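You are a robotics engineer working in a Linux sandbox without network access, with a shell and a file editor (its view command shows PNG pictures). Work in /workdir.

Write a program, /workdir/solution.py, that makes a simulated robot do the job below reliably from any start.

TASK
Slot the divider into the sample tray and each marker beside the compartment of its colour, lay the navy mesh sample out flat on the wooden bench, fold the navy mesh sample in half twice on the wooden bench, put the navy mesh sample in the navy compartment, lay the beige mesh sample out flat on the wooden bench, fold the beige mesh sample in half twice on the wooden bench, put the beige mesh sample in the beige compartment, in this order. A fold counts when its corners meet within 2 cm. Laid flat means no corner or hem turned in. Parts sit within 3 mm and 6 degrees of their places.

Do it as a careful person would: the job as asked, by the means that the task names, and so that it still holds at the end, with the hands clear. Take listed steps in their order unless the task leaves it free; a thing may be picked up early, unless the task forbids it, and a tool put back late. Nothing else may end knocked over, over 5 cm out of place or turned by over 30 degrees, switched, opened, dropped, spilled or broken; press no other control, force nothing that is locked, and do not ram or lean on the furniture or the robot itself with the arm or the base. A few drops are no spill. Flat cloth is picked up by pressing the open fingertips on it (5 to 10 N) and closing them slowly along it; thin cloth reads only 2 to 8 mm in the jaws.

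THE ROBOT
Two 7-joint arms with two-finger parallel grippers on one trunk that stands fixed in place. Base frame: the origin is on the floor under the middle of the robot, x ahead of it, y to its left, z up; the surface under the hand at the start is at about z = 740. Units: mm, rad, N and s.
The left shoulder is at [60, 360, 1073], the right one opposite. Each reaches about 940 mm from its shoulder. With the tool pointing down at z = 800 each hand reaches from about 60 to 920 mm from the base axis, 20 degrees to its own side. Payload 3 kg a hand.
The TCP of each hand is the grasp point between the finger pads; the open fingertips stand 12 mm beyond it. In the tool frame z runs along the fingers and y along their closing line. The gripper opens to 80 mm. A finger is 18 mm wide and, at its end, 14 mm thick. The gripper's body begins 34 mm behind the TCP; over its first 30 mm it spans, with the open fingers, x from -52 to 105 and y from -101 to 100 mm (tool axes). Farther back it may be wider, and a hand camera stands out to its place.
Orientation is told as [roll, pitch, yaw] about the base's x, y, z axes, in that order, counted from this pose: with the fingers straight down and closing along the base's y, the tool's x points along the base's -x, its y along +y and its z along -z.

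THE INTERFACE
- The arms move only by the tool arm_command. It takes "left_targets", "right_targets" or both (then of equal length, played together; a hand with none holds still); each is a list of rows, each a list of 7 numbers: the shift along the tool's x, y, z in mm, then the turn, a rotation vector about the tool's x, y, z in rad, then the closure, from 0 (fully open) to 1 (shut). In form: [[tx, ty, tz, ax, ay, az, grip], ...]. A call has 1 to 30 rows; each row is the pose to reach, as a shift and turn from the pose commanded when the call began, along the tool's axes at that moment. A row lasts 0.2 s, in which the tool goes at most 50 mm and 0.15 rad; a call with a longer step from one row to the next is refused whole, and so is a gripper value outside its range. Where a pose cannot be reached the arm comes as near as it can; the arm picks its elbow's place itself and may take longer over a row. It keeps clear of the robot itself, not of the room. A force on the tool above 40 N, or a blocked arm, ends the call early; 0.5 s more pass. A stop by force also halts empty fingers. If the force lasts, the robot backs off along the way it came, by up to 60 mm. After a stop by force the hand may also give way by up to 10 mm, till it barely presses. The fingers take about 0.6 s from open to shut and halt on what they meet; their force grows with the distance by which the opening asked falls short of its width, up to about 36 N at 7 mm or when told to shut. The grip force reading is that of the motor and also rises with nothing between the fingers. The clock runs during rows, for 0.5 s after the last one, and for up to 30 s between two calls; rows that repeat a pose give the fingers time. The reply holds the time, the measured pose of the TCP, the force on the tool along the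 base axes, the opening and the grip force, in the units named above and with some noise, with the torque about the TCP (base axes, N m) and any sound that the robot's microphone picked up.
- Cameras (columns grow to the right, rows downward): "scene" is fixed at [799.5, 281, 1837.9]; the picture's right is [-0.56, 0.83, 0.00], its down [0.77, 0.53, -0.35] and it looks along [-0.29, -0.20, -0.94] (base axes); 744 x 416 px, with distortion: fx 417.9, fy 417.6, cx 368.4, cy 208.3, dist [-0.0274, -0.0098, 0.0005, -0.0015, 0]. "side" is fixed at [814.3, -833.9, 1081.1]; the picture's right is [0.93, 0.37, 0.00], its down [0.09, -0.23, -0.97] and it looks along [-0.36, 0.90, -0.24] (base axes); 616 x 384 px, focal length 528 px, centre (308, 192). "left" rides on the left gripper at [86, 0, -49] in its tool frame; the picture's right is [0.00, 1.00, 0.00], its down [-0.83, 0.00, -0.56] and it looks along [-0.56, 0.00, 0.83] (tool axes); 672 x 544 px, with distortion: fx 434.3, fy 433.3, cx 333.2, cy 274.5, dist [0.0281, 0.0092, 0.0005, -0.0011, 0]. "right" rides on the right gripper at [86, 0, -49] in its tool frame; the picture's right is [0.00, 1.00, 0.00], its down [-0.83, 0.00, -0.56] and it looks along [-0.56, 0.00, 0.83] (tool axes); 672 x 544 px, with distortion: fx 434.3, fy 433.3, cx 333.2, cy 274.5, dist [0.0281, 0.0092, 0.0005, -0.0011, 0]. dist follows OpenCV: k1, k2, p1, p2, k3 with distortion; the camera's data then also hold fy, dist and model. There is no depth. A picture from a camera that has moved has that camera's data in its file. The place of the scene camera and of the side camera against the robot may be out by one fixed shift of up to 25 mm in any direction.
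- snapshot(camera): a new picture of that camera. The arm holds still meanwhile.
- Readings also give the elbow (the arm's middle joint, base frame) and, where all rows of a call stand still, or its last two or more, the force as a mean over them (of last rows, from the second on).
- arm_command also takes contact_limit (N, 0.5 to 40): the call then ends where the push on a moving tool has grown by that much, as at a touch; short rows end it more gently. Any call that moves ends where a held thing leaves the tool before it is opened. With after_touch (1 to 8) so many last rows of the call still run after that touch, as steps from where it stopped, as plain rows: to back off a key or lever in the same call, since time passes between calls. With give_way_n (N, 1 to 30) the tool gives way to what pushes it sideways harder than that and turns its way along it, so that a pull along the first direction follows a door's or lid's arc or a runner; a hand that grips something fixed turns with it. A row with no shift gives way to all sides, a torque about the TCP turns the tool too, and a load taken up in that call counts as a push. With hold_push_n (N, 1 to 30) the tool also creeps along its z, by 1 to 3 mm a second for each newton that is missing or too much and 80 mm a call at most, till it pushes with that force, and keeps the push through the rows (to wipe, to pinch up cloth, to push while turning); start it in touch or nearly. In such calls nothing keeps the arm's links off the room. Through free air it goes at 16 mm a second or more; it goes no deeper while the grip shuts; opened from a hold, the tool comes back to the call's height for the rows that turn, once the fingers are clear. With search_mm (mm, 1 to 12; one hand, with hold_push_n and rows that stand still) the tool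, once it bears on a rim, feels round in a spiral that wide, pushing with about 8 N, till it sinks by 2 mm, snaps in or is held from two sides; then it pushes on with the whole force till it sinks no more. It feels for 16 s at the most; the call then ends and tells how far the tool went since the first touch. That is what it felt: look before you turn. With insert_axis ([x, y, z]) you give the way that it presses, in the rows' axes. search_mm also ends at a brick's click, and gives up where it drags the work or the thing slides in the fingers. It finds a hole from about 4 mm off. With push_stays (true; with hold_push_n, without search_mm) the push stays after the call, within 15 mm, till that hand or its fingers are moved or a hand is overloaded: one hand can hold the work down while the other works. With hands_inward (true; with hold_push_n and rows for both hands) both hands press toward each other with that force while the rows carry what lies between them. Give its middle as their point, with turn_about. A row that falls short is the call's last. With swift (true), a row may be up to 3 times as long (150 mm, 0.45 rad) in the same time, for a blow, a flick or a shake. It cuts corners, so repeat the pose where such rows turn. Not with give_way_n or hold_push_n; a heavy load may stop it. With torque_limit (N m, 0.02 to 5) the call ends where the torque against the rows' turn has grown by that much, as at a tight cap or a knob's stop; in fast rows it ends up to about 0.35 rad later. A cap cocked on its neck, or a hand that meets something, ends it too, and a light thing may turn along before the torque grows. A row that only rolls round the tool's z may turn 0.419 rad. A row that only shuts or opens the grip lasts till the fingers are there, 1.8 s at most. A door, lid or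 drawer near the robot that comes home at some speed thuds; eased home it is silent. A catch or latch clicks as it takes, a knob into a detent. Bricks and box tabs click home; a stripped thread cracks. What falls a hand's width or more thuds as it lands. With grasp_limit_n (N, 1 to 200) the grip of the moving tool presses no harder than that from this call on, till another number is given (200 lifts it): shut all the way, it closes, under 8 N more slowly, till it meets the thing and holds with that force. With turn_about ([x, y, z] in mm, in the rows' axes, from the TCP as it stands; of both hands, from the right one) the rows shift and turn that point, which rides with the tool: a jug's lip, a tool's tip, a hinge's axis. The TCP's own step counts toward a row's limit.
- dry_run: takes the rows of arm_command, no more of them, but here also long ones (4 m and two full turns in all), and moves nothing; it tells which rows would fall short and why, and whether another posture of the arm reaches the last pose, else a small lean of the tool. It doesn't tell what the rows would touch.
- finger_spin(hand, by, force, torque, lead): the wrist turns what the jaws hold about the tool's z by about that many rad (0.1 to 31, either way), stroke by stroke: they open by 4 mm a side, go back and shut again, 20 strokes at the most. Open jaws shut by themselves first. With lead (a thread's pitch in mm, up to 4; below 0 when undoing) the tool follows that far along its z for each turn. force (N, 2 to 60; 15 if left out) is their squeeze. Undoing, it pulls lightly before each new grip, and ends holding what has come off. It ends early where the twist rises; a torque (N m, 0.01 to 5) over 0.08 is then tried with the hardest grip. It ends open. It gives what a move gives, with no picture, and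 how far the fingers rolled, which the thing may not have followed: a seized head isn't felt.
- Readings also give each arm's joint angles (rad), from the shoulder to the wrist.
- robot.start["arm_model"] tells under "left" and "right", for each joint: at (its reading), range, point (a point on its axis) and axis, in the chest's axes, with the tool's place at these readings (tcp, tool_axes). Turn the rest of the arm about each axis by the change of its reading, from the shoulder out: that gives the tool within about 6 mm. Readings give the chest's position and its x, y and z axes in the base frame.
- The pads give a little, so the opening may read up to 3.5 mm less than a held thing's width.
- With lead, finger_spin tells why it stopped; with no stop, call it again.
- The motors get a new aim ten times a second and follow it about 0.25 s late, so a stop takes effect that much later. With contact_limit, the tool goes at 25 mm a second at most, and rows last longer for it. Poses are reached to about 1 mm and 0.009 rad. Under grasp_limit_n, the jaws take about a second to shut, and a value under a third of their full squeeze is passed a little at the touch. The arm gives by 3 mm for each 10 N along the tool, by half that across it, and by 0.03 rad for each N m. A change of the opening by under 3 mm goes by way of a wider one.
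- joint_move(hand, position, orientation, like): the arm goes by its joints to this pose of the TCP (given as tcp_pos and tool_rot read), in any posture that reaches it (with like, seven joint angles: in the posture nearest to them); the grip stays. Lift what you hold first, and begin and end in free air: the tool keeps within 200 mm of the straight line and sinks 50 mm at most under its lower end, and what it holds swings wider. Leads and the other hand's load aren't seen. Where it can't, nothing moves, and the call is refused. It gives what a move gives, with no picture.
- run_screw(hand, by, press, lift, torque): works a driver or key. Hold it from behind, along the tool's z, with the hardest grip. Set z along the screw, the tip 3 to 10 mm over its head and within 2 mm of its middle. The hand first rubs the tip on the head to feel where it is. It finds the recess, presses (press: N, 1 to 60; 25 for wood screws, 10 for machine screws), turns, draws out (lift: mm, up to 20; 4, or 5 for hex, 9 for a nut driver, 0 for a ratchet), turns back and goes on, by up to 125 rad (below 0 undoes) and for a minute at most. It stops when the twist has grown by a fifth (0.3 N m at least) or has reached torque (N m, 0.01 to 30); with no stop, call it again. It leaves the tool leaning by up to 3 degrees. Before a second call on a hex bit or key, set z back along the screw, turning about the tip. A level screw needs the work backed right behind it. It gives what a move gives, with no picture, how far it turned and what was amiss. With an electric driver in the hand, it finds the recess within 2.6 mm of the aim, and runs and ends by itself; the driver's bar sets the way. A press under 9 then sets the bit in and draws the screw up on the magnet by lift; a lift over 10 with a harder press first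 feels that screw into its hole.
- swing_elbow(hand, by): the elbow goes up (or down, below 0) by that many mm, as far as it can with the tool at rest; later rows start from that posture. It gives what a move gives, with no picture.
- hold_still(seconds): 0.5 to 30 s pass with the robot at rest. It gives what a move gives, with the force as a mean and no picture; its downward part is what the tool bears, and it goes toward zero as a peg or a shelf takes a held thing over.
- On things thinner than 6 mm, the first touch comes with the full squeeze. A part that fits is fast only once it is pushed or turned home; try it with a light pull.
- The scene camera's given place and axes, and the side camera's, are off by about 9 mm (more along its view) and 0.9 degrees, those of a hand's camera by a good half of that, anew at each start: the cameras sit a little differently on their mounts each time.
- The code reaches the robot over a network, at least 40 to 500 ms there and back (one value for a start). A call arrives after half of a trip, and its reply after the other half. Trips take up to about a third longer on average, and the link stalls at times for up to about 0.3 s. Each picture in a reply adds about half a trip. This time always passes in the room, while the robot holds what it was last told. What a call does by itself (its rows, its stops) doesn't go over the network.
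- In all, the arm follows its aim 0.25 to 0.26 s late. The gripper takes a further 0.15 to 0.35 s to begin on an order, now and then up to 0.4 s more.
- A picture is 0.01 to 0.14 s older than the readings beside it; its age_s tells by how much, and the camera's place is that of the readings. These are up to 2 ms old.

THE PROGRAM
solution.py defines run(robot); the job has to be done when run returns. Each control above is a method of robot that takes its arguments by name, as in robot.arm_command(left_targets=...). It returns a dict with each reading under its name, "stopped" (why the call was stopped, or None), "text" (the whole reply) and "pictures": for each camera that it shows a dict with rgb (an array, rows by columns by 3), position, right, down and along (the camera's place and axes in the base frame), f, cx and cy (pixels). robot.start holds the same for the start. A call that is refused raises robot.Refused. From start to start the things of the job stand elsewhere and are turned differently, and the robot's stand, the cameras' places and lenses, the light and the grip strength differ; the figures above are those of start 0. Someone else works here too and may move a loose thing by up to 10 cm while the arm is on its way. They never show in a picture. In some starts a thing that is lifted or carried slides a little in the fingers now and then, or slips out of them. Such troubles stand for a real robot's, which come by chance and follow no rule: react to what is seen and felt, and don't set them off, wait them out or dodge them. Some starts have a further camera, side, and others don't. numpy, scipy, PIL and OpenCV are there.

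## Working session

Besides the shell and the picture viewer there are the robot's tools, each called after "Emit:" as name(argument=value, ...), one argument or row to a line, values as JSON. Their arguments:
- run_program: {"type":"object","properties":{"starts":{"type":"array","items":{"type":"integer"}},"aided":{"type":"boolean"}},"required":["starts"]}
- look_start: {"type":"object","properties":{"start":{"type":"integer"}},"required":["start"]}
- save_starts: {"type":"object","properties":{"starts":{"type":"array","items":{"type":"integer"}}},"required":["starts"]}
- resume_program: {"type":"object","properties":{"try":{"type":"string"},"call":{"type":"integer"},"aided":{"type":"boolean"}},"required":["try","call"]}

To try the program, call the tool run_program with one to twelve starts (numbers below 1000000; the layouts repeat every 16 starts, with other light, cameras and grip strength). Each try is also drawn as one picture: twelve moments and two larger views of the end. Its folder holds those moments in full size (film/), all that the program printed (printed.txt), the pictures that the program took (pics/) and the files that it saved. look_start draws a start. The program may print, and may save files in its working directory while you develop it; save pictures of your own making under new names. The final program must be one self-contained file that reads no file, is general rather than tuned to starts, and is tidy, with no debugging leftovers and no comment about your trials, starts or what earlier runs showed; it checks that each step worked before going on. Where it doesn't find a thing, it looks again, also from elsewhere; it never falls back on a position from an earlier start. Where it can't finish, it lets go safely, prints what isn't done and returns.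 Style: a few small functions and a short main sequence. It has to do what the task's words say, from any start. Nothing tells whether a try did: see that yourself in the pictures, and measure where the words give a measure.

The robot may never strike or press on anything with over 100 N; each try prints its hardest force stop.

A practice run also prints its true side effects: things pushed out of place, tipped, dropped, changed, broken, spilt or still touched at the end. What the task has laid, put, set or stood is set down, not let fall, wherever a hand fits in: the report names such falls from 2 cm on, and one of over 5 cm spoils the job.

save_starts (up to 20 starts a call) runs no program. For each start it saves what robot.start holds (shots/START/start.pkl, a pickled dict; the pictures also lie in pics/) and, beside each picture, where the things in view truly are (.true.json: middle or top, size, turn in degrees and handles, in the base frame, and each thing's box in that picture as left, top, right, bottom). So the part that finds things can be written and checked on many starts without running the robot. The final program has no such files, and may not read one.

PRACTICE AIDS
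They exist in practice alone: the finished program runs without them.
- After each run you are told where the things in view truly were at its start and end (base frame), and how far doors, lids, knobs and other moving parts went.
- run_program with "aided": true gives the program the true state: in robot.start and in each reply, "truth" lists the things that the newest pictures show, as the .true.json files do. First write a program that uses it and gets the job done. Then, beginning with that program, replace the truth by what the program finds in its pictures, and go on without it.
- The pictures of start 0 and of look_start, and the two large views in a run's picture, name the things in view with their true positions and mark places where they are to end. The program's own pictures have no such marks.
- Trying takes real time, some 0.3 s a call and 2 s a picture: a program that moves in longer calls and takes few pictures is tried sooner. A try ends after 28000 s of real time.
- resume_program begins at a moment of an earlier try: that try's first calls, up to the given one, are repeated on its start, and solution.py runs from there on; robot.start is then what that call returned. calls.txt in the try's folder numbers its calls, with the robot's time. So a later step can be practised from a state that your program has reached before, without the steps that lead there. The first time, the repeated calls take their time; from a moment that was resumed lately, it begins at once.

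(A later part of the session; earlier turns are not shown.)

```bash
cd /workdir && cat lib/00_head.py lib/dev.py lib/10_arms.py lib/20_view.py
```

```text
"""Fits out the sample tray, then lays out, folds and stows the two mesh samples.

Units are mm, rad and N, all in the robot's base frame.
"""
from functools import cached_property
from typing import NamedTuple

import cv2
import numpy as np
from scipy import ndimage
from scipy.optimize import least_squares
from scipy.spatial.transform import Rotation

HANDS = ("left", "right")
SIDE = {"left": 1, "right": -1}
OTHER = {"left": "right", "right": "left"}
UP = np.array([0.0, 0.0, 1.0])
BENCH = 740.0
TIP = 12.0                              # the fingertips stand this far beyond the TCP
LENS = np.array([86.0, 0.0, -49.0])     # a hand's camera in its tool frame
LENS_PITCH = 0.594                      # the camera looks this far ahead of the fingers


class Trouble(Exception):
    """A step cannot be done."""


# ---------------------------------------------------------------- geometry

def vec(*values):
    return np.array(values, float)


def at(point, z):
    return vec(point[0], point[1], z)


def heading(angle):
    return vec(np.cos(angle), np.sin(angle), 0)


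def bearing(direction):
    return np.arctan2(direction[1], direction[0])


def span(a, b=(0, 0)):
    """Distance in the plane of the bench."""
    return np.hypot(a[0] - b[0], a[1] - b[1])


def wrap(angle, period=2 * np.pi, middle=0.0):
    return (angle - middle + period / 2) % period - period / 2 + middle


def spin(rotation_vector):
    return cv2.Rodrigues(np.array(rotation_vector, float))[0]


def turn_of(matrix):
    return Rotation.from_matrix(matrix).as_rotvec()


def yawed(angles):
    return Rotation.from_rotvec(np.multiply.outer(angles, UP)).as_matrix()


def lattice(*ranges):
    return np.stack(np.meshgrid(*ranges, indexing="ij"), -1).reshape(-1, len(ranges))


def grid(centre, reach, step):
    steps = np.arange(-reach, reach + step / 2, step)
    return centre + lattice(steps, steps, [0])


def combine(centres, axes):
    """Every centre with every set of axes."""
    return np.repeat(centres, len(axes), 0), np.tile(axes, (len(centres), 1, 1))


def tool(yaw=0.0, pitch=0.0, roll=0.0):
    """Axes of a hand; with no pitch and roll its fingers point straight down."""
    return Rotation.from_euler("xyz", [roll, pitch, yaw]).as_matrix() * [-1, 1, -1]


import os, time, pickle
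def log(*a):
    with open('log.txt','a') as f: print(*[np.round(x,2).tolist() if isinstance(x,np.ndarray) else round(float(x),3) if isinstance(x,(float,np.floating)) else x for x in a], file=f)
def startno(): return int(os.getcwd().split('start')[-1].split('_')[0])
def runno(): return int(os.path.basename(os.getcwd()).split('_')[0])
TRUTH = {}; LIMIT = 900
class Spy:
    def __init__(s, robot):
        s.r = robot; s.start = robot.start; s.Refused = robot.Refused; s.n = 0; s.note(robot.start); s.t0 = time.time()
    def note(s, rep):
        for t in (rep.get('truth') or []):
            if isinstance(t, dict): TRUTH[t['name']] = t
    def __getattr__(s, name):
        def call(**kw):
            if time.time()-s.t0 > LIMIT: raise SystemExit('dev time limit')
            t = time.time(); rep = getattr(s.r, name)(**kw); s.note(rep); s.n += 1
            if name == 'snapshot':
                log('  #%d snap %s' % (s.n, kw['camera']))
                if rep.get('truth'): pickle.dump(dict(TRUTH), open('truth_%03d.pkl' % s.n, 'wb'))
            elif 'time' in rep:
                hs = [h for h in HANDS if h+'_targets' in kw or kw.get('hand') == h]
                log('  #%d %s %.0fs t=%.0f' % (s.n, name[:5], time.time()-t, rep['time']), (rep['stopped'] or '')[:60], *['%s %s f%s w%s' % (h[0], rep[h+'_tcp_pos'], rep[h+'_contact_force'], rep[h+'_grip_width']) for h in hs], *([l for l in rep['text'].split('\n') if 'first touch' in l or 'sound' in l or 'hear' in l]))
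            return rep
        return call

NM={'divider':'tray divider','navy':'navy marker','beige':'beige marker'}
def truth(n, pose):
    t = TRUTH.get(NM[n])
    return ('err', pose[0]-t['centre'], t['tilt']) if t else ()
def keep(name, v):
    pickle.dump(dict(rgb=v.rgb.astype(np.uint8), place=v.place, frame=v.frame, inner=v.inner, lens=v.lens.copy()), open(name+'.pkl','wb'))

NSHOW=[0]
def show(m, colour):
    t=m.tone; im=np.clip((280*np.exp(t)-12)/(1+np.exp(t)),0,255); im=np.clip((im-im[m.seen].mean())*1.3+140,0,255).astype(np.uint8); im[~m.seen]//=3
    Q=lambda p:(int(round(p[1]-m.origin[1])),int(round(p[0]-m.origin[0])))
    if m.area:
        for p in m.outline[::3]: im[Q(p)[::-1]]=(255,0,0)
    for c in m.corners:
        for l in c.legs: cv2.line(im,Q(c.point),Q(c.point+l*c.clear),(0,255,0),1)
        cv2.putText(im,str(int(c.clear)),Q(c.point+c.legs.sum(0)*25),0,0.6,(255,255,0),2)
    NSHOW[0]+=1; cv2.imwrite('s%02d.jpg'%NSHOW[0], im[...,::-1])
    if m.area and len(im)>300: b=m.box(); log('see s%02d'%NSHOW[0], colour, int(m.area), m.whole, b[0][:2].round(), round(b[3]), round(b[4]), round(np.degrees(bearing(b[1])),1), [int(c.clear) for c in m.corners])
def inspect(f, colour, tag, box, z):
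    a=f.arms; middle,along,across,length,width=box; hand='left' if middle[1]>-30 else 'right'; a.park(OTHER[hand])
    v=a.look(hand, middle, 330 if length>300 else 260, 0.02)
    if v: keep(f'{colour}_{tag}_top', v)
    c=middle+along*length/2-across*width/2
    v=a.look(hand, at(c,z)+[10,-10,0], 190, 0.8, -0.8)
    if v: keep(f'{colour}_{tag}_corner', v)
# ---------------------------------------------------------------- arms

class Arms:
    """Moves the hands to poses in the base frame and keeps the newest readings."""

    def __init__(self, robot):
        self.robot = robot
        self.now = robot.start
        self.chest = np.array(robot.start["chest position"])
        self.model = robot.start["arm_model"]
        self.gap = {hand: min(80.0, robot.start[hand + "_grip_width"]) for hand in HANDS}
        self.lens = {hand: np.zeros(6) for hand in HANDS}
        self.parking = {hand: vec(400, 690 * SIDE[hand], BENCH + 380) for hand in HANDS}

    def pos(self, hand):
        return np.array(self.now[hand + "_tcp_pos"])

    def axes(self, hand):
        roll, pitch, yaw = self.now[hand + "_tool_rot"]
        return tool(yaw, pitch, roll)

    def width(self, hand):
        return self.now[hand + "_grip_width"]

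    def weight(self, hand):
        self.now = self.robot.hold_still(seconds=1.0)
        return -self.now.get(hand + "_mean force", self.now[hand + "_contact_force"])[2]

    def shoulder(self, hand):
        return self.chest + self.model[hand]["point"][1]

    def forward(self, hand, joints):
        model = self.model[hand]
        pos, axes = np.array(model["tcp"]), np.array(model["tool_axes"]).T
        for i in range(6, -1, -1):
            turn = spin(np.multiply(model["axis"][i], joints[i] - model["at"][i]))
            pos, axes = turn @ (pos - model["point"][i]) + model["point"][i], turn @ axes
        return pos + self.chest, axes

    def posture(self, hand, pos, axes):
        """Elbow-up joint angles for a pose, well inside their ranges, or None."""
        low, high = np.array(self.model[hand]["range"]).T + [[0.12], [-0.12]]
        high[3], low[3] = high[3] - 0.05, 0.6
        swing = -SIDE[hand] * bearing(pos - self.shoulder(hand))
        roll = wrap(SIDE[hand] * (bearing(axes[:, 1]) - np.pi / 2) + swing, middle=(low[6] + high[6]) / 2)
        easy = np.clip([swing, 0.3, 0, 1.9, 0, 1.0, roll], low + 0.01, high - 0.01)

        def misfit(joints):
            p, a = self.forward(hand, joints)
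            return np.r_[p - pos, 200 * cv2.Rodrigues(a @ axes.T)[0].ravel(), (joints - easy) * [1, .1, 1.5, .1, 1, .1, .1]]

        fit = least_squares(misfit, easy, bounds=(low, high), max_nfev=30, ftol=1e-4)
        return fit.x if np.linalg.norm(fit.fun[:6]) < 2 else None

    def reaches(self, hand, pos, axes):
        return self.posture(hand, pos, axes) is not None

    def glide(self, ways, step=35, rows=1, **options):
        """Takes each hand through its list of (position, axes, gap); what is None or left out stays."""
        poses = {hand: [(self.pos(hand), self.axes(hand), self.gap[hand])] for hand in ways}
        for leg in zip(*ways.values()):
            starts = [poses[hand][-1] for hand in ways]
            ends = [[old if new is None else new for old, new in zip(start, (*goal, None, None))]
                    for start, goal in zip(starts, leg)]
            turns = [turn_of(a[1].T @ b[1]) for a, b in zip(starts, ends)]
            count = int(np.ceil(max(rows, *[np.linalg.norm(turn) / 0.14 for turn in turns],
                                    *[np.linalg.norm(b[0] - a[0]) / step for a, b in zip(starts, ends)])))
            for hand, a, b, turn in zip(ways, starts, ends, turns):
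                poses[hand] += [(a[0] + (b[0] - a[0]) * u, a[1] @ spin(turn * u), a[2] + (b[2] - a[2]) * u)
                                for u in np.arange(1, count + 1) / count]
        for first in range(0, len(poses[hand]) - 1, 30):
            targets = {}
            for hand, path in poses.items():
                origin, frame, _ = path[first]
                targets[hand + "_targets"] = [
                    [*(frame.T @ (p - origin)).tolist(), *turn_of(frame.T @ a).tolist(), float(np.clip(1 - gap / 80, 0, 1))]
                    for p, a, gap in path[first + 1:first + 31]]
                self.gap[hand] = path[first:first + 31][-1][2]
            self.now = self.robot.arm_command(**targets, **options)
            if self.now["stopped"]:
                return False
        return True

    def move(self, hand, pos=None, axes=None, gap=None, **options):
        return self.glide({hand: [(pos, axes, gap)]}, **options)

    def shift(self, hand, by, **options):
        return self.move(hand, self.pos(hand) + by, **options)

    def settle(self, hand, pos, axes):
        """Moves to a pose, and again while it is off by over a millimetre."""
        for _ in range(3):
            if not self.move(hand, pos, axes, step=20, rows=3) or np.linalg.norm(pos - self.pos(hand)) < 1:
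                break

    def touch(self, hand, pos, axes=None, limit=4):
        """Moves gently toward a pose; tells whether it met something on the way."""
        return not self.move(hand, pos, axes, step=5, contact_limit=limit)

    def carry(self, hand, pos, axes):
        """Goes straight to a pose; the hand turns the way round that its wrist allows."""
        start, joints = self.pos(hand), np.array(self.now[hand + "_joint angles"])
        change = self.posture(hand, pos, axes)
        if change is None:
            return False
        way = [(start + (pos - start) * u, self.forward(hand, joints + (change - joints) * u)[1]) for u in (1 / 3, 2 / 3)]
        return self.glide({hand: way + [(pos, axes)]}, step=30) and np.linalg.norm(pos - self.pos(hand)) < 15

    def travel(self, hand, pos, axes):
        """Goes through free air to a pose, and arrives with the elbow up."""
        joints = self.posture(hand, pos, axes)
        if joints is None:
            return False
        if self.pos(hand)[2] < BENCH + 170:
            self.move(hand, at(self.pos(hand), BENCH + 180))
        above = at(pos, max(pos[2], BENCH + 180))
        angles = Rotation.from_matrix(axes * [-1, 1, -1]).as_euler("xyz")
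        try:
            self.now = self.robot.joint_move(hand=hand, position=above.tolist(), orientation=angles.tolist(),
                                             like=joints.tolist())
        except self.robot.Refused as why:
            log('refused', why)
            return False
        if above[2] > pos[2]:
            self.move(hand, pos, axes)
        return np.linalg.norm(pos - self.pos(hand)) < 15

    def park(self, hand):
        if np.linalg.norm(self.pos(hand) - self.parking[hand]) > 30:
            self.travel(hand, self.parking[hand], tool(0.3 * SIDE[hand]))

    def photo(self, hand):
        return View(self.robot.snapshot(camera=hand)["pictures"][hand], self.lens[hand])

    def look(self, hand, spot, distance, tilt=0.2, yaw=0.0):
        """A picture of a spot; the view slants more and more till the arm can take it."""
        for slant in np.arange(tilt, 1.0, 0.1):
            axes = tool(yaw, LENS_PITCH - slant - 0.13)
            camera = spot + distance * (UP * np.cos(slant) - heading(yaw) * np.sin(slant))
            if self.travel(hand, camera - axes @ LENS, axes):
                self.now = self.robot.hold_still(seconds=0.5)
                return self.photo(hand)
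        return None


# ---------------------------------------------------------------- pictures

def blur(image, sigma):
    return cv2.GaussianBlur(image, (0, 0), sigma)


def sample(image, pixels):
    """The image's values at any array of pixel positions."""
    flat = pixels.reshape(-1, 2).astype(np.float32)
    padded = np.resize(flat, (len(flat) // 1024 + 1, 1024, 2))
    values = cv2.remap(image, padded, None, cv2.INTER_LINEAR, borderMode=cv2.BORDER_REPLICATE)
    return values.reshape(-1, *image.shape[2:])[:len(flat)].reshape(pixels.shape[:-1] + image.shape[2:])


class View:
    """A hand's picture with its camera; lens is the camera's turn and shift on its mount."""

    def __init__(self, picture, lens):
        self.lens = lens
        self.place = np.array(picture["position"], float)
        self.frame = np.array([picture["right"], picture["down"], picture["along"]], float).T
        self.inner = np.array([[picture["f"], 0, picture["cx"]],
                               [0, picture.get("fy", picture["f"]), picture["cy"]], [0, 0, 1]])
        rgb = np.asarray(picture["rgb"], np.float32)
        source, _ = cv2.initUndistortRectifyMap(self.inner, np.array(picture.get("dist", [0] * 5), float), None,
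                                                self.inner, rgb.shape[1::-1], cv2.CV_32FC2)
        self.rgb = np.clip(cv2.remap(rgb, source, None, cv2.INTER_CUBIC, borderMode=cv2.BORDER_REPLICATE), 0, 255)

    def camera(self):
        """The camera's place, and the matrix that turns a line of sight into a pixel."""
        return self.place + self.frame @ self.lens[3:], self.inner @ (self.frame @ spin(self.lens[:3])).T

    def pixels(self, points):
        place, matrix = self.camera()
        image = (points - place) @ matrix.T
        return image[..., :2] / np.maximum(image[..., 2:], 1)

    def on_plane(self, pixels, z):
        place, matrix = self.camera()
        rays = np.insert(np.reshape(pixels, (-1, 2)), 2, 1, axis=1) @ np.linalg.inv(matrix).T
        return place + rays * ((z - place[2]) / np.minimum(rays[:, 2:], -1e-3))

    def shows(self, pixels):
        """Which pixels lie in the picture and above the fingers."""
        u, v = pixels[..., 0], pixels[..., 1]
        return (u > 3) & (u < self.rgb.shape[1] - 4) & (v > 3) & (v < self.inner[1, 2] + 0.29 * self.inner[1, 1])

    @cached_property
    def tone(self):
        """Log colours, so that shade and a colour cast only add."""
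        return np.log(blur(self.rgb, 0.7) + 12)

    @cached_property
    def grain(self):
        """The direction of edges at a fine and a coarse scale, as vectors of the doubled angle."""
        gx, gy = (cv2.Sobel(self.tone, -1, *order, scale=1 / 8) for order in ((1, 0), (0, 1)))
        xx, xy, yy = (gx * gx).sum(2), (gx * gy).sum(2), (gy * gy).sum(2)
        field = np.dstack([xx - yy, 2 * xy]) / (xx + yy + 0.012 ** 2 + 4 * np.median(xx + yy))[..., None]
        return blur(field, 0.8), blur(field, 3)

    @cached_property
    def blue(self):
        """How much bluer than the bench each pixel is."""
        blueness = self.tone[..., 2] - self.tone[..., 0]
        return blueness - np.percentile(blueness[:400], 30)

    @cached_property
    def light(self):
        """How much brighter than the bench each pixel is."""
        return self.tone[..., 1] - np.percentile(self.tone[:400, :, 1], 60)

    @cached_property
    def brown(self):
        """From 0 to 1: how surely each pixel is dark brown, and not shade."""
        return np.clip(-2 * (self.light + self.blue) - 1, 0, 1)

    def room_at(self, spots):
        """How far each of these spots of the bench is from the nearest thing on it, or from what is out of sight."""
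        slope = np.hypot(*(np.linalg.norm(cv2.Sobel(self.tone, -1, *order, scale=1 / 8), axis=2) for order in ((1, 0), (0, 1))))
        taken = (blur(slope, 1) > 0.035 + 2 * np.median(slope)) | (self.blue > 0.5)
        corner = spots.min(0) - [200, 200, 0]
        ground = lattice(*(np.arange(corner[k], spots[:, k].max() + 200, 2) for k in (0, 1)), [BENCH])
        pixels = self.pixels(ground)
        free = self.shows(pixels) & (sample(taken.astype(np.float32), pixels) < 0.5)
        room = 2 * ndimage.distance_transform_edt(free.reshape(len(np.unique(ground[:, 0])), -1))
        return room[tuple(((spots - corner)[:, :2] / 2).astype(int).T)]
```

```bash
cd /workdir && cat lib/60_cloth.py lib/70_fold.py exp/c1.py
```

```text
# ---------------------------------------------------------------- seeing the samples

LONG, SHORT = 378.0, 291.0      # a sample's hems
PITCH = 5.6                     # from thread to thread of its weave


def grown(mask, by):
    """A mask widened by so many pixels, or narrowed if that is below 0."""
    disc = cv2.getStructuringElement(cv2.MORPH_ELLIPSE, (2 * abs(by) + 1,) * 2)
    return (cv2.dilate if by > 0 else cv2.erode)(mask.astype(np.uint8), disc) > 0


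def largest(mask):
    labels, _ = ndimage.label(mask)
    return mask & (labels == np.bincount(labels[mask], minlength=1).argmax())


def unit(direction):
    return heading(bearing(direction))


class Corner(NamedTuple):
    point: np.ndarray
    legs: np.ndarray        # along its two edges; the second is a quarter turn to the left of the first
    clear: float            # how far from the corner the cloth is smooth and its edges straight
    run: int                # its place along the outline, which runs anticlockwise


class Sample:
    """A mesh sample as one picture shows it, redrawn from straight above at a pixel for each millimetre."""

    def __init__(self, view, colour, centre, reach=330, z=BENCH + 3):
        self.origin, steps = vec(centre[0] - reach, centre[1] - reach, z), np.arange(2 * reach)
        pixels = view.pixels(self.origin + lattice(steps, steps, [0])).reshape(2 * reach, -1, 2).astype(np.float32)
        self.seen = view.shows(pixels)
        rgb = blur(view.rgb, 0.4 * view.inner[0, 0] / np.linalg.norm(view.place - at(centre, z)))
        rgb = np.clip(cv2.remap(rgb, pixels, None, cv2.INTER_CUBIC, borderMode=cv2.BORDER_REPLICATE), 0, 255)
        self.tone = np.log((rgb + 12) / (280 - rgb))
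        self.weave, self.twist, bare = self.find_weave()
        blueness = blur(np.log((rgb[..., 2] + 12) / (rgb[..., 0] + 12)), 2)
        blue = blueness - np.median(blueness[bare] if bare.any() else blueness) > 0.4
        self.mask = self.find_mask(grown(blue, -2) if colour == "navy" else ~grown(blue, 6), bare | (blue != (colour == "navy")))
        self.area = self.mask.sum()
        if self.area:
            ring = max(cv2.findContours(self.mask.astype(np.uint8), cv2.RETR_EXTERNAL, cv2.CHAIN_APPROX_NONE)[0], key=len)[:, 0]
            run = np.r_[0, np.cumsum(np.linalg.norm(np.diff(ring, axis=0), axis=1))]
            self.outline = self.origin + np.stack([np.interp(np.arange(run[-1]), run, k) for k in (ring[:, 1], ring[:, 0], 0 * run)], 1)
            self.middle = self.origin + [*ndimage.center_of_mass(self.mask), 0]
            self.whole = self.value(ndimage.binary_erosion(self.seen, iterations=12), self.outline).min() > 0.5
        self.corners = self.find_corners() if self.area > 2000 else []

    def value(self, image, points):
        return sample(image.astype(np.float32), (points - self.origin)[..., 1::-1])

    def box(self):
        """The least rectangle round the outline: its middle, its axes and its sides, the longer first."""
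        middle, sides, degrees = cv2.minAreaRect(self.outline[:, :2].astype(np.float32))
        angle = wrap(np.radians(degrees) + (sides[0] < sides[1]) * np.pi / 2, np.pi, np.pi / 2)
        return at(middle, BENCH), heading(angle), heading(angle - np.pi / 2), max(sides), min(sides)

    def is_flat(self):
        *_, length, width = self.box()
        square = sum(corner.clear > 60 for corner in self.corners) == 4
        return square and abs(length - LONG) < 12 and abs(width - SHORT) < 12 and self.area > 0.95 * LONG * SHORT

    def long_hems(self):
        """Pairs of clear corners with a long hem between them; seen from that hem, the left one comes first."""
        corners = sorted((corner for corner in self.corners if corner.clear > 66), key=lambda corner: corner.run)
        return [(a, b) for a, b in zip(corners, corners[1:] + corners[:1])
                if -55 < (b.run - a.run) % len(self.outline) - LONG < 45]

    def find_weave(self):
        """How clearly threads cross at each pixel, their direction up to a quarter turn, and where all is smooth."""
        grey = self.tone.mean(2)
        grey -= blur(grey, 2.5)
        x, y = np.indices(grey.shape, np.float32) * np.float32(2 * np.pi / PITCH)
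        angles, waves = np.arange(12, dtype=np.float32) * np.float32(np.pi / 12), []
        for angle in angles:
            phase = x * np.cos(angle) + y * np.sin(angle)
            waves.append(np.hypot(blur(grey * np.cos(phase), 4), blur(grey * np.sin(phase), 4)))
        waves = np.array(waves)
        crossed, floor = np.minimum(waves[:6], waves[6:]), np.sort(waves, 0)[3]
        noise = np.percentile(floor[self.seen], 30)
        twist = np.angle(np.tensordot(np.exp(4j * angles[:6]), crossed ** 2, 1)) / 4
        return blur(crossed.max(0), 2) / (blur(floor, 3) + 1.3 * noise) * self.seen, twist, self.seen & (waves.max(0) < 5 * noise)

    def find_mask(self, coloured, other):
        """The largest woven patch of the right colour, out to the sharpest edge round it."""
        woven = grown(grown(coloured & (self.weave > 3), -4), 4)
        patch = largest(ndimage.binary_fill_holes(grown(woven, 14)))
        inside = grown(patch, -14) & coloured
        outside = ~grown(patch, 10) | (other & ~grown(inside, 4)) | ~self.seen
        smooth = blur(self.tone, 1.6)
        slope = np.hypot(*(np.linalg.norm(np.gradient(smooth, axis=k), axis=2) for k in (0, 1)))
        cost = (np.sqrt(slope / slope.max()) * 60000).astype(np.uint16)
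        return largest(flood(cost, grown(inside, -4), outside))

    def find_corners(self):
        """The square corners of the outline whose edges run with the weave, the clearest first."""
        ring, corners = self.outline, []
        ahead, behind = np.roll(ring, -25, 0) - ring, np.roll(ring, 25, 0) - ring
        bend = np.linalg.norm(ahead + behind, axis=1) * self.value(self.mask, ring + (ahead + behind) / 4)
        for i in np.flatnonzero((bend > 22) & (bend == ndimage.maximum_filter1d(bend, 50, mode="wrap"))):
            sides = [ring[(i + way * np.arange(6, 120)) % len(ring)] for way in (1, -1)]
            legs = np.array([unit(side[25:40].mean(0) - side[:15].mean(0)) for side in sides])
            normals = np.cross(UP, legs)[:, :2]
            if abs(legs[0] @ legs[1]) > 0.3:
                continue
            point = at(np.linalg.solve(normals, [normal @ side[:30, :2].mean(0) for normal, side in zip(normals, sides)]), ring[0, 2])
            legs = np.array([heading(bearing(legs.sum(0)) + turn) for turn in (-np.pi / 4, np.pi / 4)])
            twist = self.twist[tuple((point + legs.sum(0) * 20 - self.origin)[:2].astype(int).clip(0, len(self.twist) - 1))]
            straight = [np.argmax(np.r_[abs(np.cross(leg, side - point)[:, 2]) > 3 + np.arange(114) / 8, True]) + 6
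                        for leg, side in zip(legs, sides)]
            steps = lattice(*[np.arange(14, 120, 4)] * 2)
            rough = self.value(self.weave, point + steps @ legs) < 2
            if abs(wrap(twist - bearing(legs[0]), np.pi / 2)) < 0.2:
                corners.append(Corner(point, legs, min(*straight, steps[rough].sum(1).min(initial=120)), i))
        return sorted(corners, key=lambda corner: -corner.clear)


def flood(cost, inside, outside):
    """Where the flood from inside arrives first, when both floods rise through the costs."""
    for level in np.percentile(cost[~inside & ~outside], np.linspace(4, 100, 25)) if inside.any() else ():
        low = (cost <= level)
        for _ in range(6):
            inside = inside | (grown(inside, 1) & low & ~outside)
            outside = outside | (grown(outside, 1) & low & ~inside)
    return inside
# ---------------------------------------------------------------- handling the samples

P = dict(press=0, taut=0, end2=80, bias2=0, yaw2=0, slide3=19, inset3=12, end3=-55, gap3=50, aim1=0, lift2=1.0)
SHUT = 1.2


class Pinch(NamedTuple):
    point: np.ndarray       # where the open fingers come down
    yaw: float
    gap: float
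    slide: np.ndarray       # the hand moves by this while it shuts, so that the inner finger stays put
    corner: np.ndarray = None


def corner_pinch(corner, leg, yaw):
    """A pinch that closes along one leg of a corner, with the hand turned near to a yaw."""
    hem, side = corner.legs[leg], corner.legs[1 - leg]
    return Pinch(corner.point + 40 * hem + 15 * side, wrap(bearing(hem) - np.pi / 2, np.pi, yaw), 50, 19 * hem, corner.point)


def any_pinch(sample, place, inward, yaw):
    """A pinch at a corner or at a point of the outline, that closes as nearly as it can along a direction."""
    if isinstance(place, Corner):
        return corner_pinch(place, np.argmax(place.legs @ inward), yaw)
    return Pinch(place + 30 * unit(sample.middle - place), wrap(bearing(inward) - np.pi / 2, np.pi, yaw), 70, np.zeros(3))


def point_of(place):
    return place.point if isinstance(place, Corner) else place


class Folder:
    """Lays out, folds and stows the samples, on the bare part of the bench to the left of the tray."""

    def __init__(self, cell):
        self.cell, self.arms = cell, cell.arms
        self.random = np.random.default_rng(0)
        rim = cell.tray[0] + lattice([-205, 205], [-155, 155], [0]) @ cell.tray[1].T
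        self.side = rim[:, 1].max() + 245
        self.front = self.find_front(rim[:, 0].min())
        self.middle = vec(self.front + 180, self.side, BENCH)
        self.arms.parking["left"][:2] = self.front + 120, self.side + 440
        self.last_seen = {"navy": self.middle + [0, 280, 0], "beige": self.middle + [280, 320, 0]}
        log('zone', self.front, self.side)

    def find_front(self, beyond):
        """The x of the bench's front edge: the first long line on the robot's side of a given x."""
        line, xs = Shape([(vec(0, -300, 0), vec(0, 300, 0), UP, UP)], 8), np.arange(beyond - 15, beyond - 300, -1.0)
        for back in (0, 100, -60):
            view = self.arms.look("right", vec(beyond - back, self.side - 150, BENCH), 500, 0.05)
            if view:
                scores = line.score([view], *combine(lattice(xs, [self.side - 150], [BENCH]), yawed(np.arange(-3, 4) / 100)))
                scores = scores.reshape(len(xs), -1).max(1)
                log('front', scores.max(), xs[scores.argmax()])
                if scores.max() > 0.55:
                    first = np.argmax(scores > 0.55)
                    return xs[first + scores[first:first + 6].argmax()]
        raise Trouble("the bench's edge was not found")

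    def see(self, colour, distance=470, z=BENCH + 3):
        """The whole sample from above; looks where it was last, then all over the bench."""
        spots = sorted(lattice((self.front + 150, self.front + 420), self.side + np.arange(-700, 400, 330), [BENCH]),
                       key=lambda spot: span(spot, self.last_seen[colour]))
        for spot in [self.last_seen[colour]] + spots:
            for far, yaw in ((distance, 0), (480, 0), (500, 1.3), (600, 0)):
                hand = "left" if spot[1] > -30 else "right"
                self.arms.park(OTHER[hand])
                view = self.arms.look(hand, at(spot, BENCH), far, 0.12, -SIDE[hand] * yaw)
                sample = view and Sample(view, colour, spot, z=z)
                if not sample or sample.area < 3000:
                    break
                spot = self.last_seen[colour] = sample.middle
                show(sample, colour)
                if sample.whole:
                    return sample
        raise Trouble(f"the {colour} sample was not found")

    def can_pinch(self, pinches):
        return all(pinch.point[0] > self.front + 10 and self.arms.reaches(hand, at(pinch.point, z), tool(pinch.yaw))
                   for hand, pinch in pinches.items() for z in (BENCH + TIP, BENCH + 180))

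    def holding(self, hands):
        return all(self.arms.width(hand) > SHUT + 1 for hand in hands)

    def still_there(self, hand, pinch, colour):
        """Whether a look from just above shows the cloth where it is to be pinched."""
        near = Sample(self.arms.photo(hand), colour, pinch.point, 130)
        if pinch.corner is None:
            return near.value(near.mask, pinch.point[None])[0] > 0.5
        log('still', hand, [(corner.point - pinch.corner).round(1).tolist() for corner in near.corners])
        return any(span(corner.point, pinch.corner) < 12 for corner in near.corners)

    def pinch(self, pinches, colour, push=6, shut=SHUT):
        """Presses the open fingertips on the cloth and closes them along it; tells whether every hand holds it."""
        arms = self.arms
        for hand in HANDS:
            if hand not in pinches:
                arms.park(hand)
        for hand in sorted(pinches, key=lambda hand: -arms.pos(hand)[1] * SIDE[hand], reverse=True):
            if not arms.travel(hand, at(pinches[hand].point, BENCH + 180), tool(pinches[hand].yaw)):
                return False
        arms.glide({hand: [(at(pinch.point, BENCH + 120), tool(pinch.yaw), 80)] for hand, pinch in pinches.items()})
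        if not all(self.still_there(hand, pinch, colour) for hand, pinch in pinches.items()):
            return False
        arms.glide({hand: [(at(pinch.point, BENCH + 45), tool(pinch.yaw), pinch.gap)] for hand, pinch in pinches.items()}, step=20)
        arms.glide({hand: [(at(pinch.point, BENCH + TIP + 5), tool(pinch.yaw))] for hand, pinch in pinches.items()},
                   step=5, contact_limit=4)
        arms.glide({hand: [(None,)] for hand in pinches}, rows=4, hold_push_n=push)
        arms.glide({hand: [(arms.pos(hand) + pinch.slide, None, shut)] for hand, pinch in pinches.items()}, rows=14, hold_push_n=push)
        log('pinched', [arms.width(hand) for hand in pinches])
        if all(arms.width(hand) > shut + 1 for hand in pinches):
            return True
        self.release(pinches)
        return False

    def release(self, hands, slide=0.0, press=0):
        """Opens the hands, which move apart by so much each as they do, and lifts them clear."""
        arms = self.arms
        outward = {hand: unit(arms.pos(hand) - arms.pos(OTHER[hand])) * slide for hand in hands}
        if press:
            arms.glide({hand: [(None,)] for hand in hands}, rows=4, hold_push_n=press)
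            arms.glide({hand: [(arms.pos(hand) + outward[hand], None, 50)] for hand in hands}, rows=10, hold_push_n=press)
        else:
            arms.glide({hand: [(arms.pos(hand) + outward[hand], None, 56)] for hand in hands}, rows=8 if slide else 1)
        arms.glide({hand: [(arms.pos(hand) + UP * 30,), (arms.pos(hand) + UP * 170, None, 80)] for hand in hands}, step=25)

    def width(self):
        return span(self.arms.pos("left"), self.arms.pos("right"))

    def sweep(self, way, width, step=32, **options):
        """Takes both hands, side by side, through places given by depth on the bench and height over it."""
        return self.arms.glide({hand: [(vec(self.front + x, self.side + SIDE[hand] * width / 2, BENCH + z), tool())
                                       for x, z in way] for hand in HANDS}, step=step, **options)

    def hang(self, depth, height):
        """Lifts the cloth in both hands and draws it taut; returns how far apart they are then, or 0 if one lost it."""
        arms, width = self.arms, self.width()
        start, angle = (arms.pos("left") + arms.pos("right")) / 2, bearing(arms.pos("left") - arms.pos("right"))
        goal, turn = vec(self.front + depth, self.side, BENCH + height), wrap(np.pi / 2 - angle)
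        yaws = {hand: wrap(bearing(arms.axes(hand)[:, 1]) - np.pi / 2) for hand in HANDS}
        ways = {hand: [(at(start + (goal - start) * u, start[2] + (goal - start)[2] * rise)
                        + heading(angle + turn * u) * SIDE[hand] * width / 2, tool(yaws[hand] * (1 - u)))
                       for u, rise in ((0, 0.1), (0.3, 0.45), (0.65, 0.8), (1, 1))] for hand in HANDS}
        if arms.glide(ways, step=32) and self.holding(HANDS):
            self.sweep([(depth, height)], 470, step=4, contact_limit=2.5)
            log('taut', width, self.width(), arms.now['left_contact_force'], arms.now['right_contact_force'])
        return self.width() - 6 if self.holding(HANDS) else 0

    def lay_away(self, width):
        """Lays what hangs in the hands on the bench, its lowest part nearest to the robot."""
        for way in ([(20, 390), (10, 320), (90, 240), (230, 110), (360, 28)], [(360, 28)]):
            if self.sweep(way, width):
                break
        self.release(HANDS)

    def lay_toward(self, width):
        """Lays the cloth that hangs by a long hem flat on the bench, that hem nearest to the robot."""
        for way in ([(370, 320), (335, 280), (180, 130), (55, 25), (50, 19)], [(50, 22)]):
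            if self.sweep(way, width):
                break
        self.release(HANDS, 19 - (width - (LONG - 118)) / 2, P['press'])

    def hem_pinches(self, sample):
        """Pinches for both hands at the ends of a long hem, or None."""
        for left, right in sorted(sample.long_hems(), key=lambda hem: hem[1].point[1] - hem[0].point[1]):
            yaw = wrap(bearing(left.point - right.point) - np.pi / 2)
            pinches = {"left": corner_pinch(left, 0, yaw), "right": corner_pinch(right, 1, yaw)}
            if abs(yaw) < 1.9 and self.can_pinch(pinches):
                return pinches
        return None

    def wide_pinches(self, sample):
        """Pinches far apart for both hands, at clear corners as far as there are any, or None."""
        places = [corner for corner in sample.corners if corner.clear > 66] + list(sample.outline[::30])
        pairs = [(span(point_of(a), point_of(b)) + 200 * max(isinstance(a, Corner), isinstance(b, Corner))
                  + self.random.normal(0, 8), a, b) for a in places for b in places if point_of(a)[1] > point_of(b)[1] + 150]
        for _, left, right in sorted(pairs, key=lambda pair: -pair[0])[:12]:
            across = unit(point_of(left) - point_of(right))
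            yaw = bearing(across) - np.pi / 2
            pinches = {"left": any_pinch(sample, left, -across, yaw), "right": any_pinch(sample, right, across, yaw)}
            if span(*(pinch.point + pinch.slide for pinch in pinches.values())) > 220 and self.can_pinch(pinches):
                return pinches
        return None

    def drag(self, sample, colour):
        """Draws the sample by its leading corner to the middle of the bare place, or across it if it is there."""
        way = self.middle - sample.middle
        way = unit(way) if span(way) > 70 else heading(self.random.choice([-1, 1]) * self.random.uniform(1.7, 2.3))
        places = [corner for corner in sample.corners if corner.clear > 66] + list(sample.outline[::30])
        for place in sorted(places, key=lambda place: -point_of(place) @ way - 120 * isinstance(place, Corner)):
            for hand in sorted(HANDS, key=lambda hand: span(self.arms.shoulder(hand), point_of(place))):
                pinch = any_pinch(sample, place, unit(sample.middle - point_of(place)), 0)
                goal = at(self.middle + way * [110, 150, 0], BENCH + 25)
                if self.can_pinch({hand: pinch}) and self.arms.reaches(hand, goal, tool(pinch.yaw)):
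                    log('drag', hand, pinch.point, goal)
                    if self.pinch({hand: pinch}, colour):
                        start = self.arms.pos(hand)
                        self.arms.glide({hand: [(start + UP * 20,), (at((start + goal) / 2, BENCH + 70),), (goal,)]}, step=30)
                        self.release([hand])
                        self.last_seen[colour] = self.middle
                    return
        raise Trouble(f"the {colour} sample is out of reach")

    def lay_flat(self, colour):
        """Spreads the sample out; returns the pinches for the hem by which it can be folded."""
        for _ in range(12):
            sample = self.see(colour)
            hem = self.hem_pinches(sample)
            if hem and sample.is_flat() and span(sample.middle, self.middle) < 120:
                return hem
            pinches = hem or (not sample.long_hems() and self.wide_pinches(sample))
            log('lay', 'hem' if hem else 'wide' if pinches else 'drag')
            if not pinches:
                self.drag(sample, colour)
            elif self.pinch(pinches, colour):
                width = self.hang(*((370, 350) if hem else (120, 390)))
                if hem and abs(width - (LONG - 110)) < 20:
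                    self.lay_toward(width)
                else:
                    self.lay_away(self.width() - 10)
                self.last_seen[colour] = self.middle
        raise Trouble(f"the {colour} sample would not lie flat")

    def corner_below(self, hand, colour):
        """The corner of the lower half that lies before a hand, or None."""
        spot = at(self.arms.pos(hand) + [-55, 50 * SIDE[hand], 0], BENCH + 3)
        near = Sample(self.arms.photo(hand), colour, spot, 130)
        show(near, colour)
        corners = [corner for corner in near.corners if span(corner.point, spot) < 55
                   and corner.legs.sum(0) @ [1, -SIDE[hand], 0] > 1.9]
        log('below', hand, [(corner.point - spot).round(1).tolist() for corner in corners])
        return min(corners, key=lambda corner: corner.point[0]).point if corners else None

    def fold_first(self, colour, hem):
        """Hangs the flat sample by its near hem, lays the lower half out and brings the hem back over it."""
        arms = self.arms
        if not self.pinch(hem, colour):
            return False
        width = self.hang(60, 310)
        self.last_seen[colour] = self.middle + [50, 0, 0]
        done = width and self.sweep([(90, 305), (140, 260), (265, 155), (250, 125), (215, 85)], width, step=28)
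        below = [self.corner_below(hand, colour) for hand in HANDS] if done else [None]
        if any(corner is None for corner in below) or abs(span(*below) - LONG) > 15 or not self.holding(HANDS):
            self.sweep([(200, 200)], self.width())
            self.lay_toward(self.width())
            return False
        along = unit(below[0] - below[1])
        middle, axes = (below[0] + below[1]) / 2 + np.cross(along, UP) * (15 + P['aim1']), tool(bearing(along) - np.pi / 2)
        ends = {hand: middle + along * SIDE[hand] * width / 2 for hand in HANDS}
        arms.glide({hand: [(at(ends[hand], BENCH + z) + np.cross(along, UP) * back, axes) for back, z in ((25, 55), (6, 32), (0, 23))]
                    for hand in HANDS}, step=12)
        log('fold1', width, span(*below), [arms.pos(hand) - ends[hand] for hand in HANDS], *below)
        for hand in HANDS: arms.photo(hand)
        self.release(HANDS, 19 - (width - (LONG - 118)) / 2, P['press'])
        return True

    def fold_second(self, colour, strip):
        """Lays the right half of the strip over its left half."""
        arms, (middle, along, across, length, _) = self.arms, strip.box()
        pinch = Pinch(middle - along * (length / 2 - 44) + across * P['bias2'], bearing(across), 64, along * 28)
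        goal = middle + along * (length / 2 - P['end2']) + across * P['bias2']
        for hand in ("right", "left"):
            if self.can_pinch({hand: pinch}) and self.can_pinch({hand: pinch._replace(point=goal)}):
                break
        else:
            return False
        if not self.pinch({hand: pinch}, colour):
            return False
        start = arms.pos(hand)
        way = ((.03, 35), (.12, 85), (.28, 125), (.48, 135), (.66, 100), (.82, 55), (.92, 36), (1, 32))
        arms.glide({hand: [(at(start + (goal - start) * u, start[2] + z * P['lift2']), tool(pinch.yaw + P['yaw2'] * u)) for u, z in way]}, step=25)
        log('fold2', hand, arms.width(hand), arms.pos(hand) - goal)
        arms.photo(hand)
        arms.move(hand, gap=72)
        arms.glide({hand: [(arms.pos(hand) + UP * 40,), (arms.pos(hand) + UP * 150,)]}, step=20)
        self.last_seen[colour] = middle + along * length / 4
        return True

    def stow(self, colour, stack):
        """Takes the folded sample by its last fold and lays it into its compartment."""
        arms, (middle, along, across, length, _) = self.arms, stack.box()
        pinch = Pinch(middle - along * (length / 2 - P['inset3']), bearing(across), 56, along * P['slide3'])
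        self.cell.check_tray()
        centre, axes = self.cell.tray
        floor, turn = centre + axes @ COMPARTMENT[colour], axes @ tool()
        if not self.pinch({"right": pinch}, colour, 5, 4):
            return False
        start = arms.pos("right")
        way = [start + along * y + UP * z for y, z in ((10, 50), (50, 130), (60, 220))]
        way += [floor + axes @ [0, y, z] for y, z in ((150, 215), (110, 170), (20, 100), (P['end3'] + 17, 55), (P['end3'], 26))]
        arms.glide({"right": [(way[0],), (way[1],)] + [(pos, turn) for pos in way[2:4]]}, step=28)
        arms.glide({"right": [(pos, turn) for pos in way[4:]]}, step=20)
        log('stow', arms.width('right'))
        arms.move("right", gap=P['gap3'])
        arms.glide({"right": [(arms.pos("right") + UP * 40,), (arms.pos("right") + UP * 150,)]}, step=20)
        self.last_seen[colour] = floor
        return True
def run(robot):
    global LIMIT; LIMIT = 1500
    robot = Spy(robot); c = Cell(robot)
    try:
        c.survey_tray(); c.survey_left(); f = Folder(c)
        for colour in ('navy','beige'):
            hem = f.lay_flat(colour)
            if not f.fold_first(colour, hem): log('FAIL1'); return
            strip = f.see(colour, 400, BENCH+6); inspect(f, colour, 'strip', strip.box(), 746)
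            if not f.fold_second(colour, strip): log('FAIL2'); return
            stack = f.see(colour, 330, BENCH+14); inspect(f, colour, 'stack', stack.box(), 750)
            if not f.stow(colour, stack): log('FAIL3'); return
            inspect(f, colour, 'tray', (f.last_seen[colour], vec(0,1,0), vec(1,0,0), 186, 150), 756)
        log('DONE', time.time()-robot.t0)
    except Trouble as e: log('TROUBLE', e)
```

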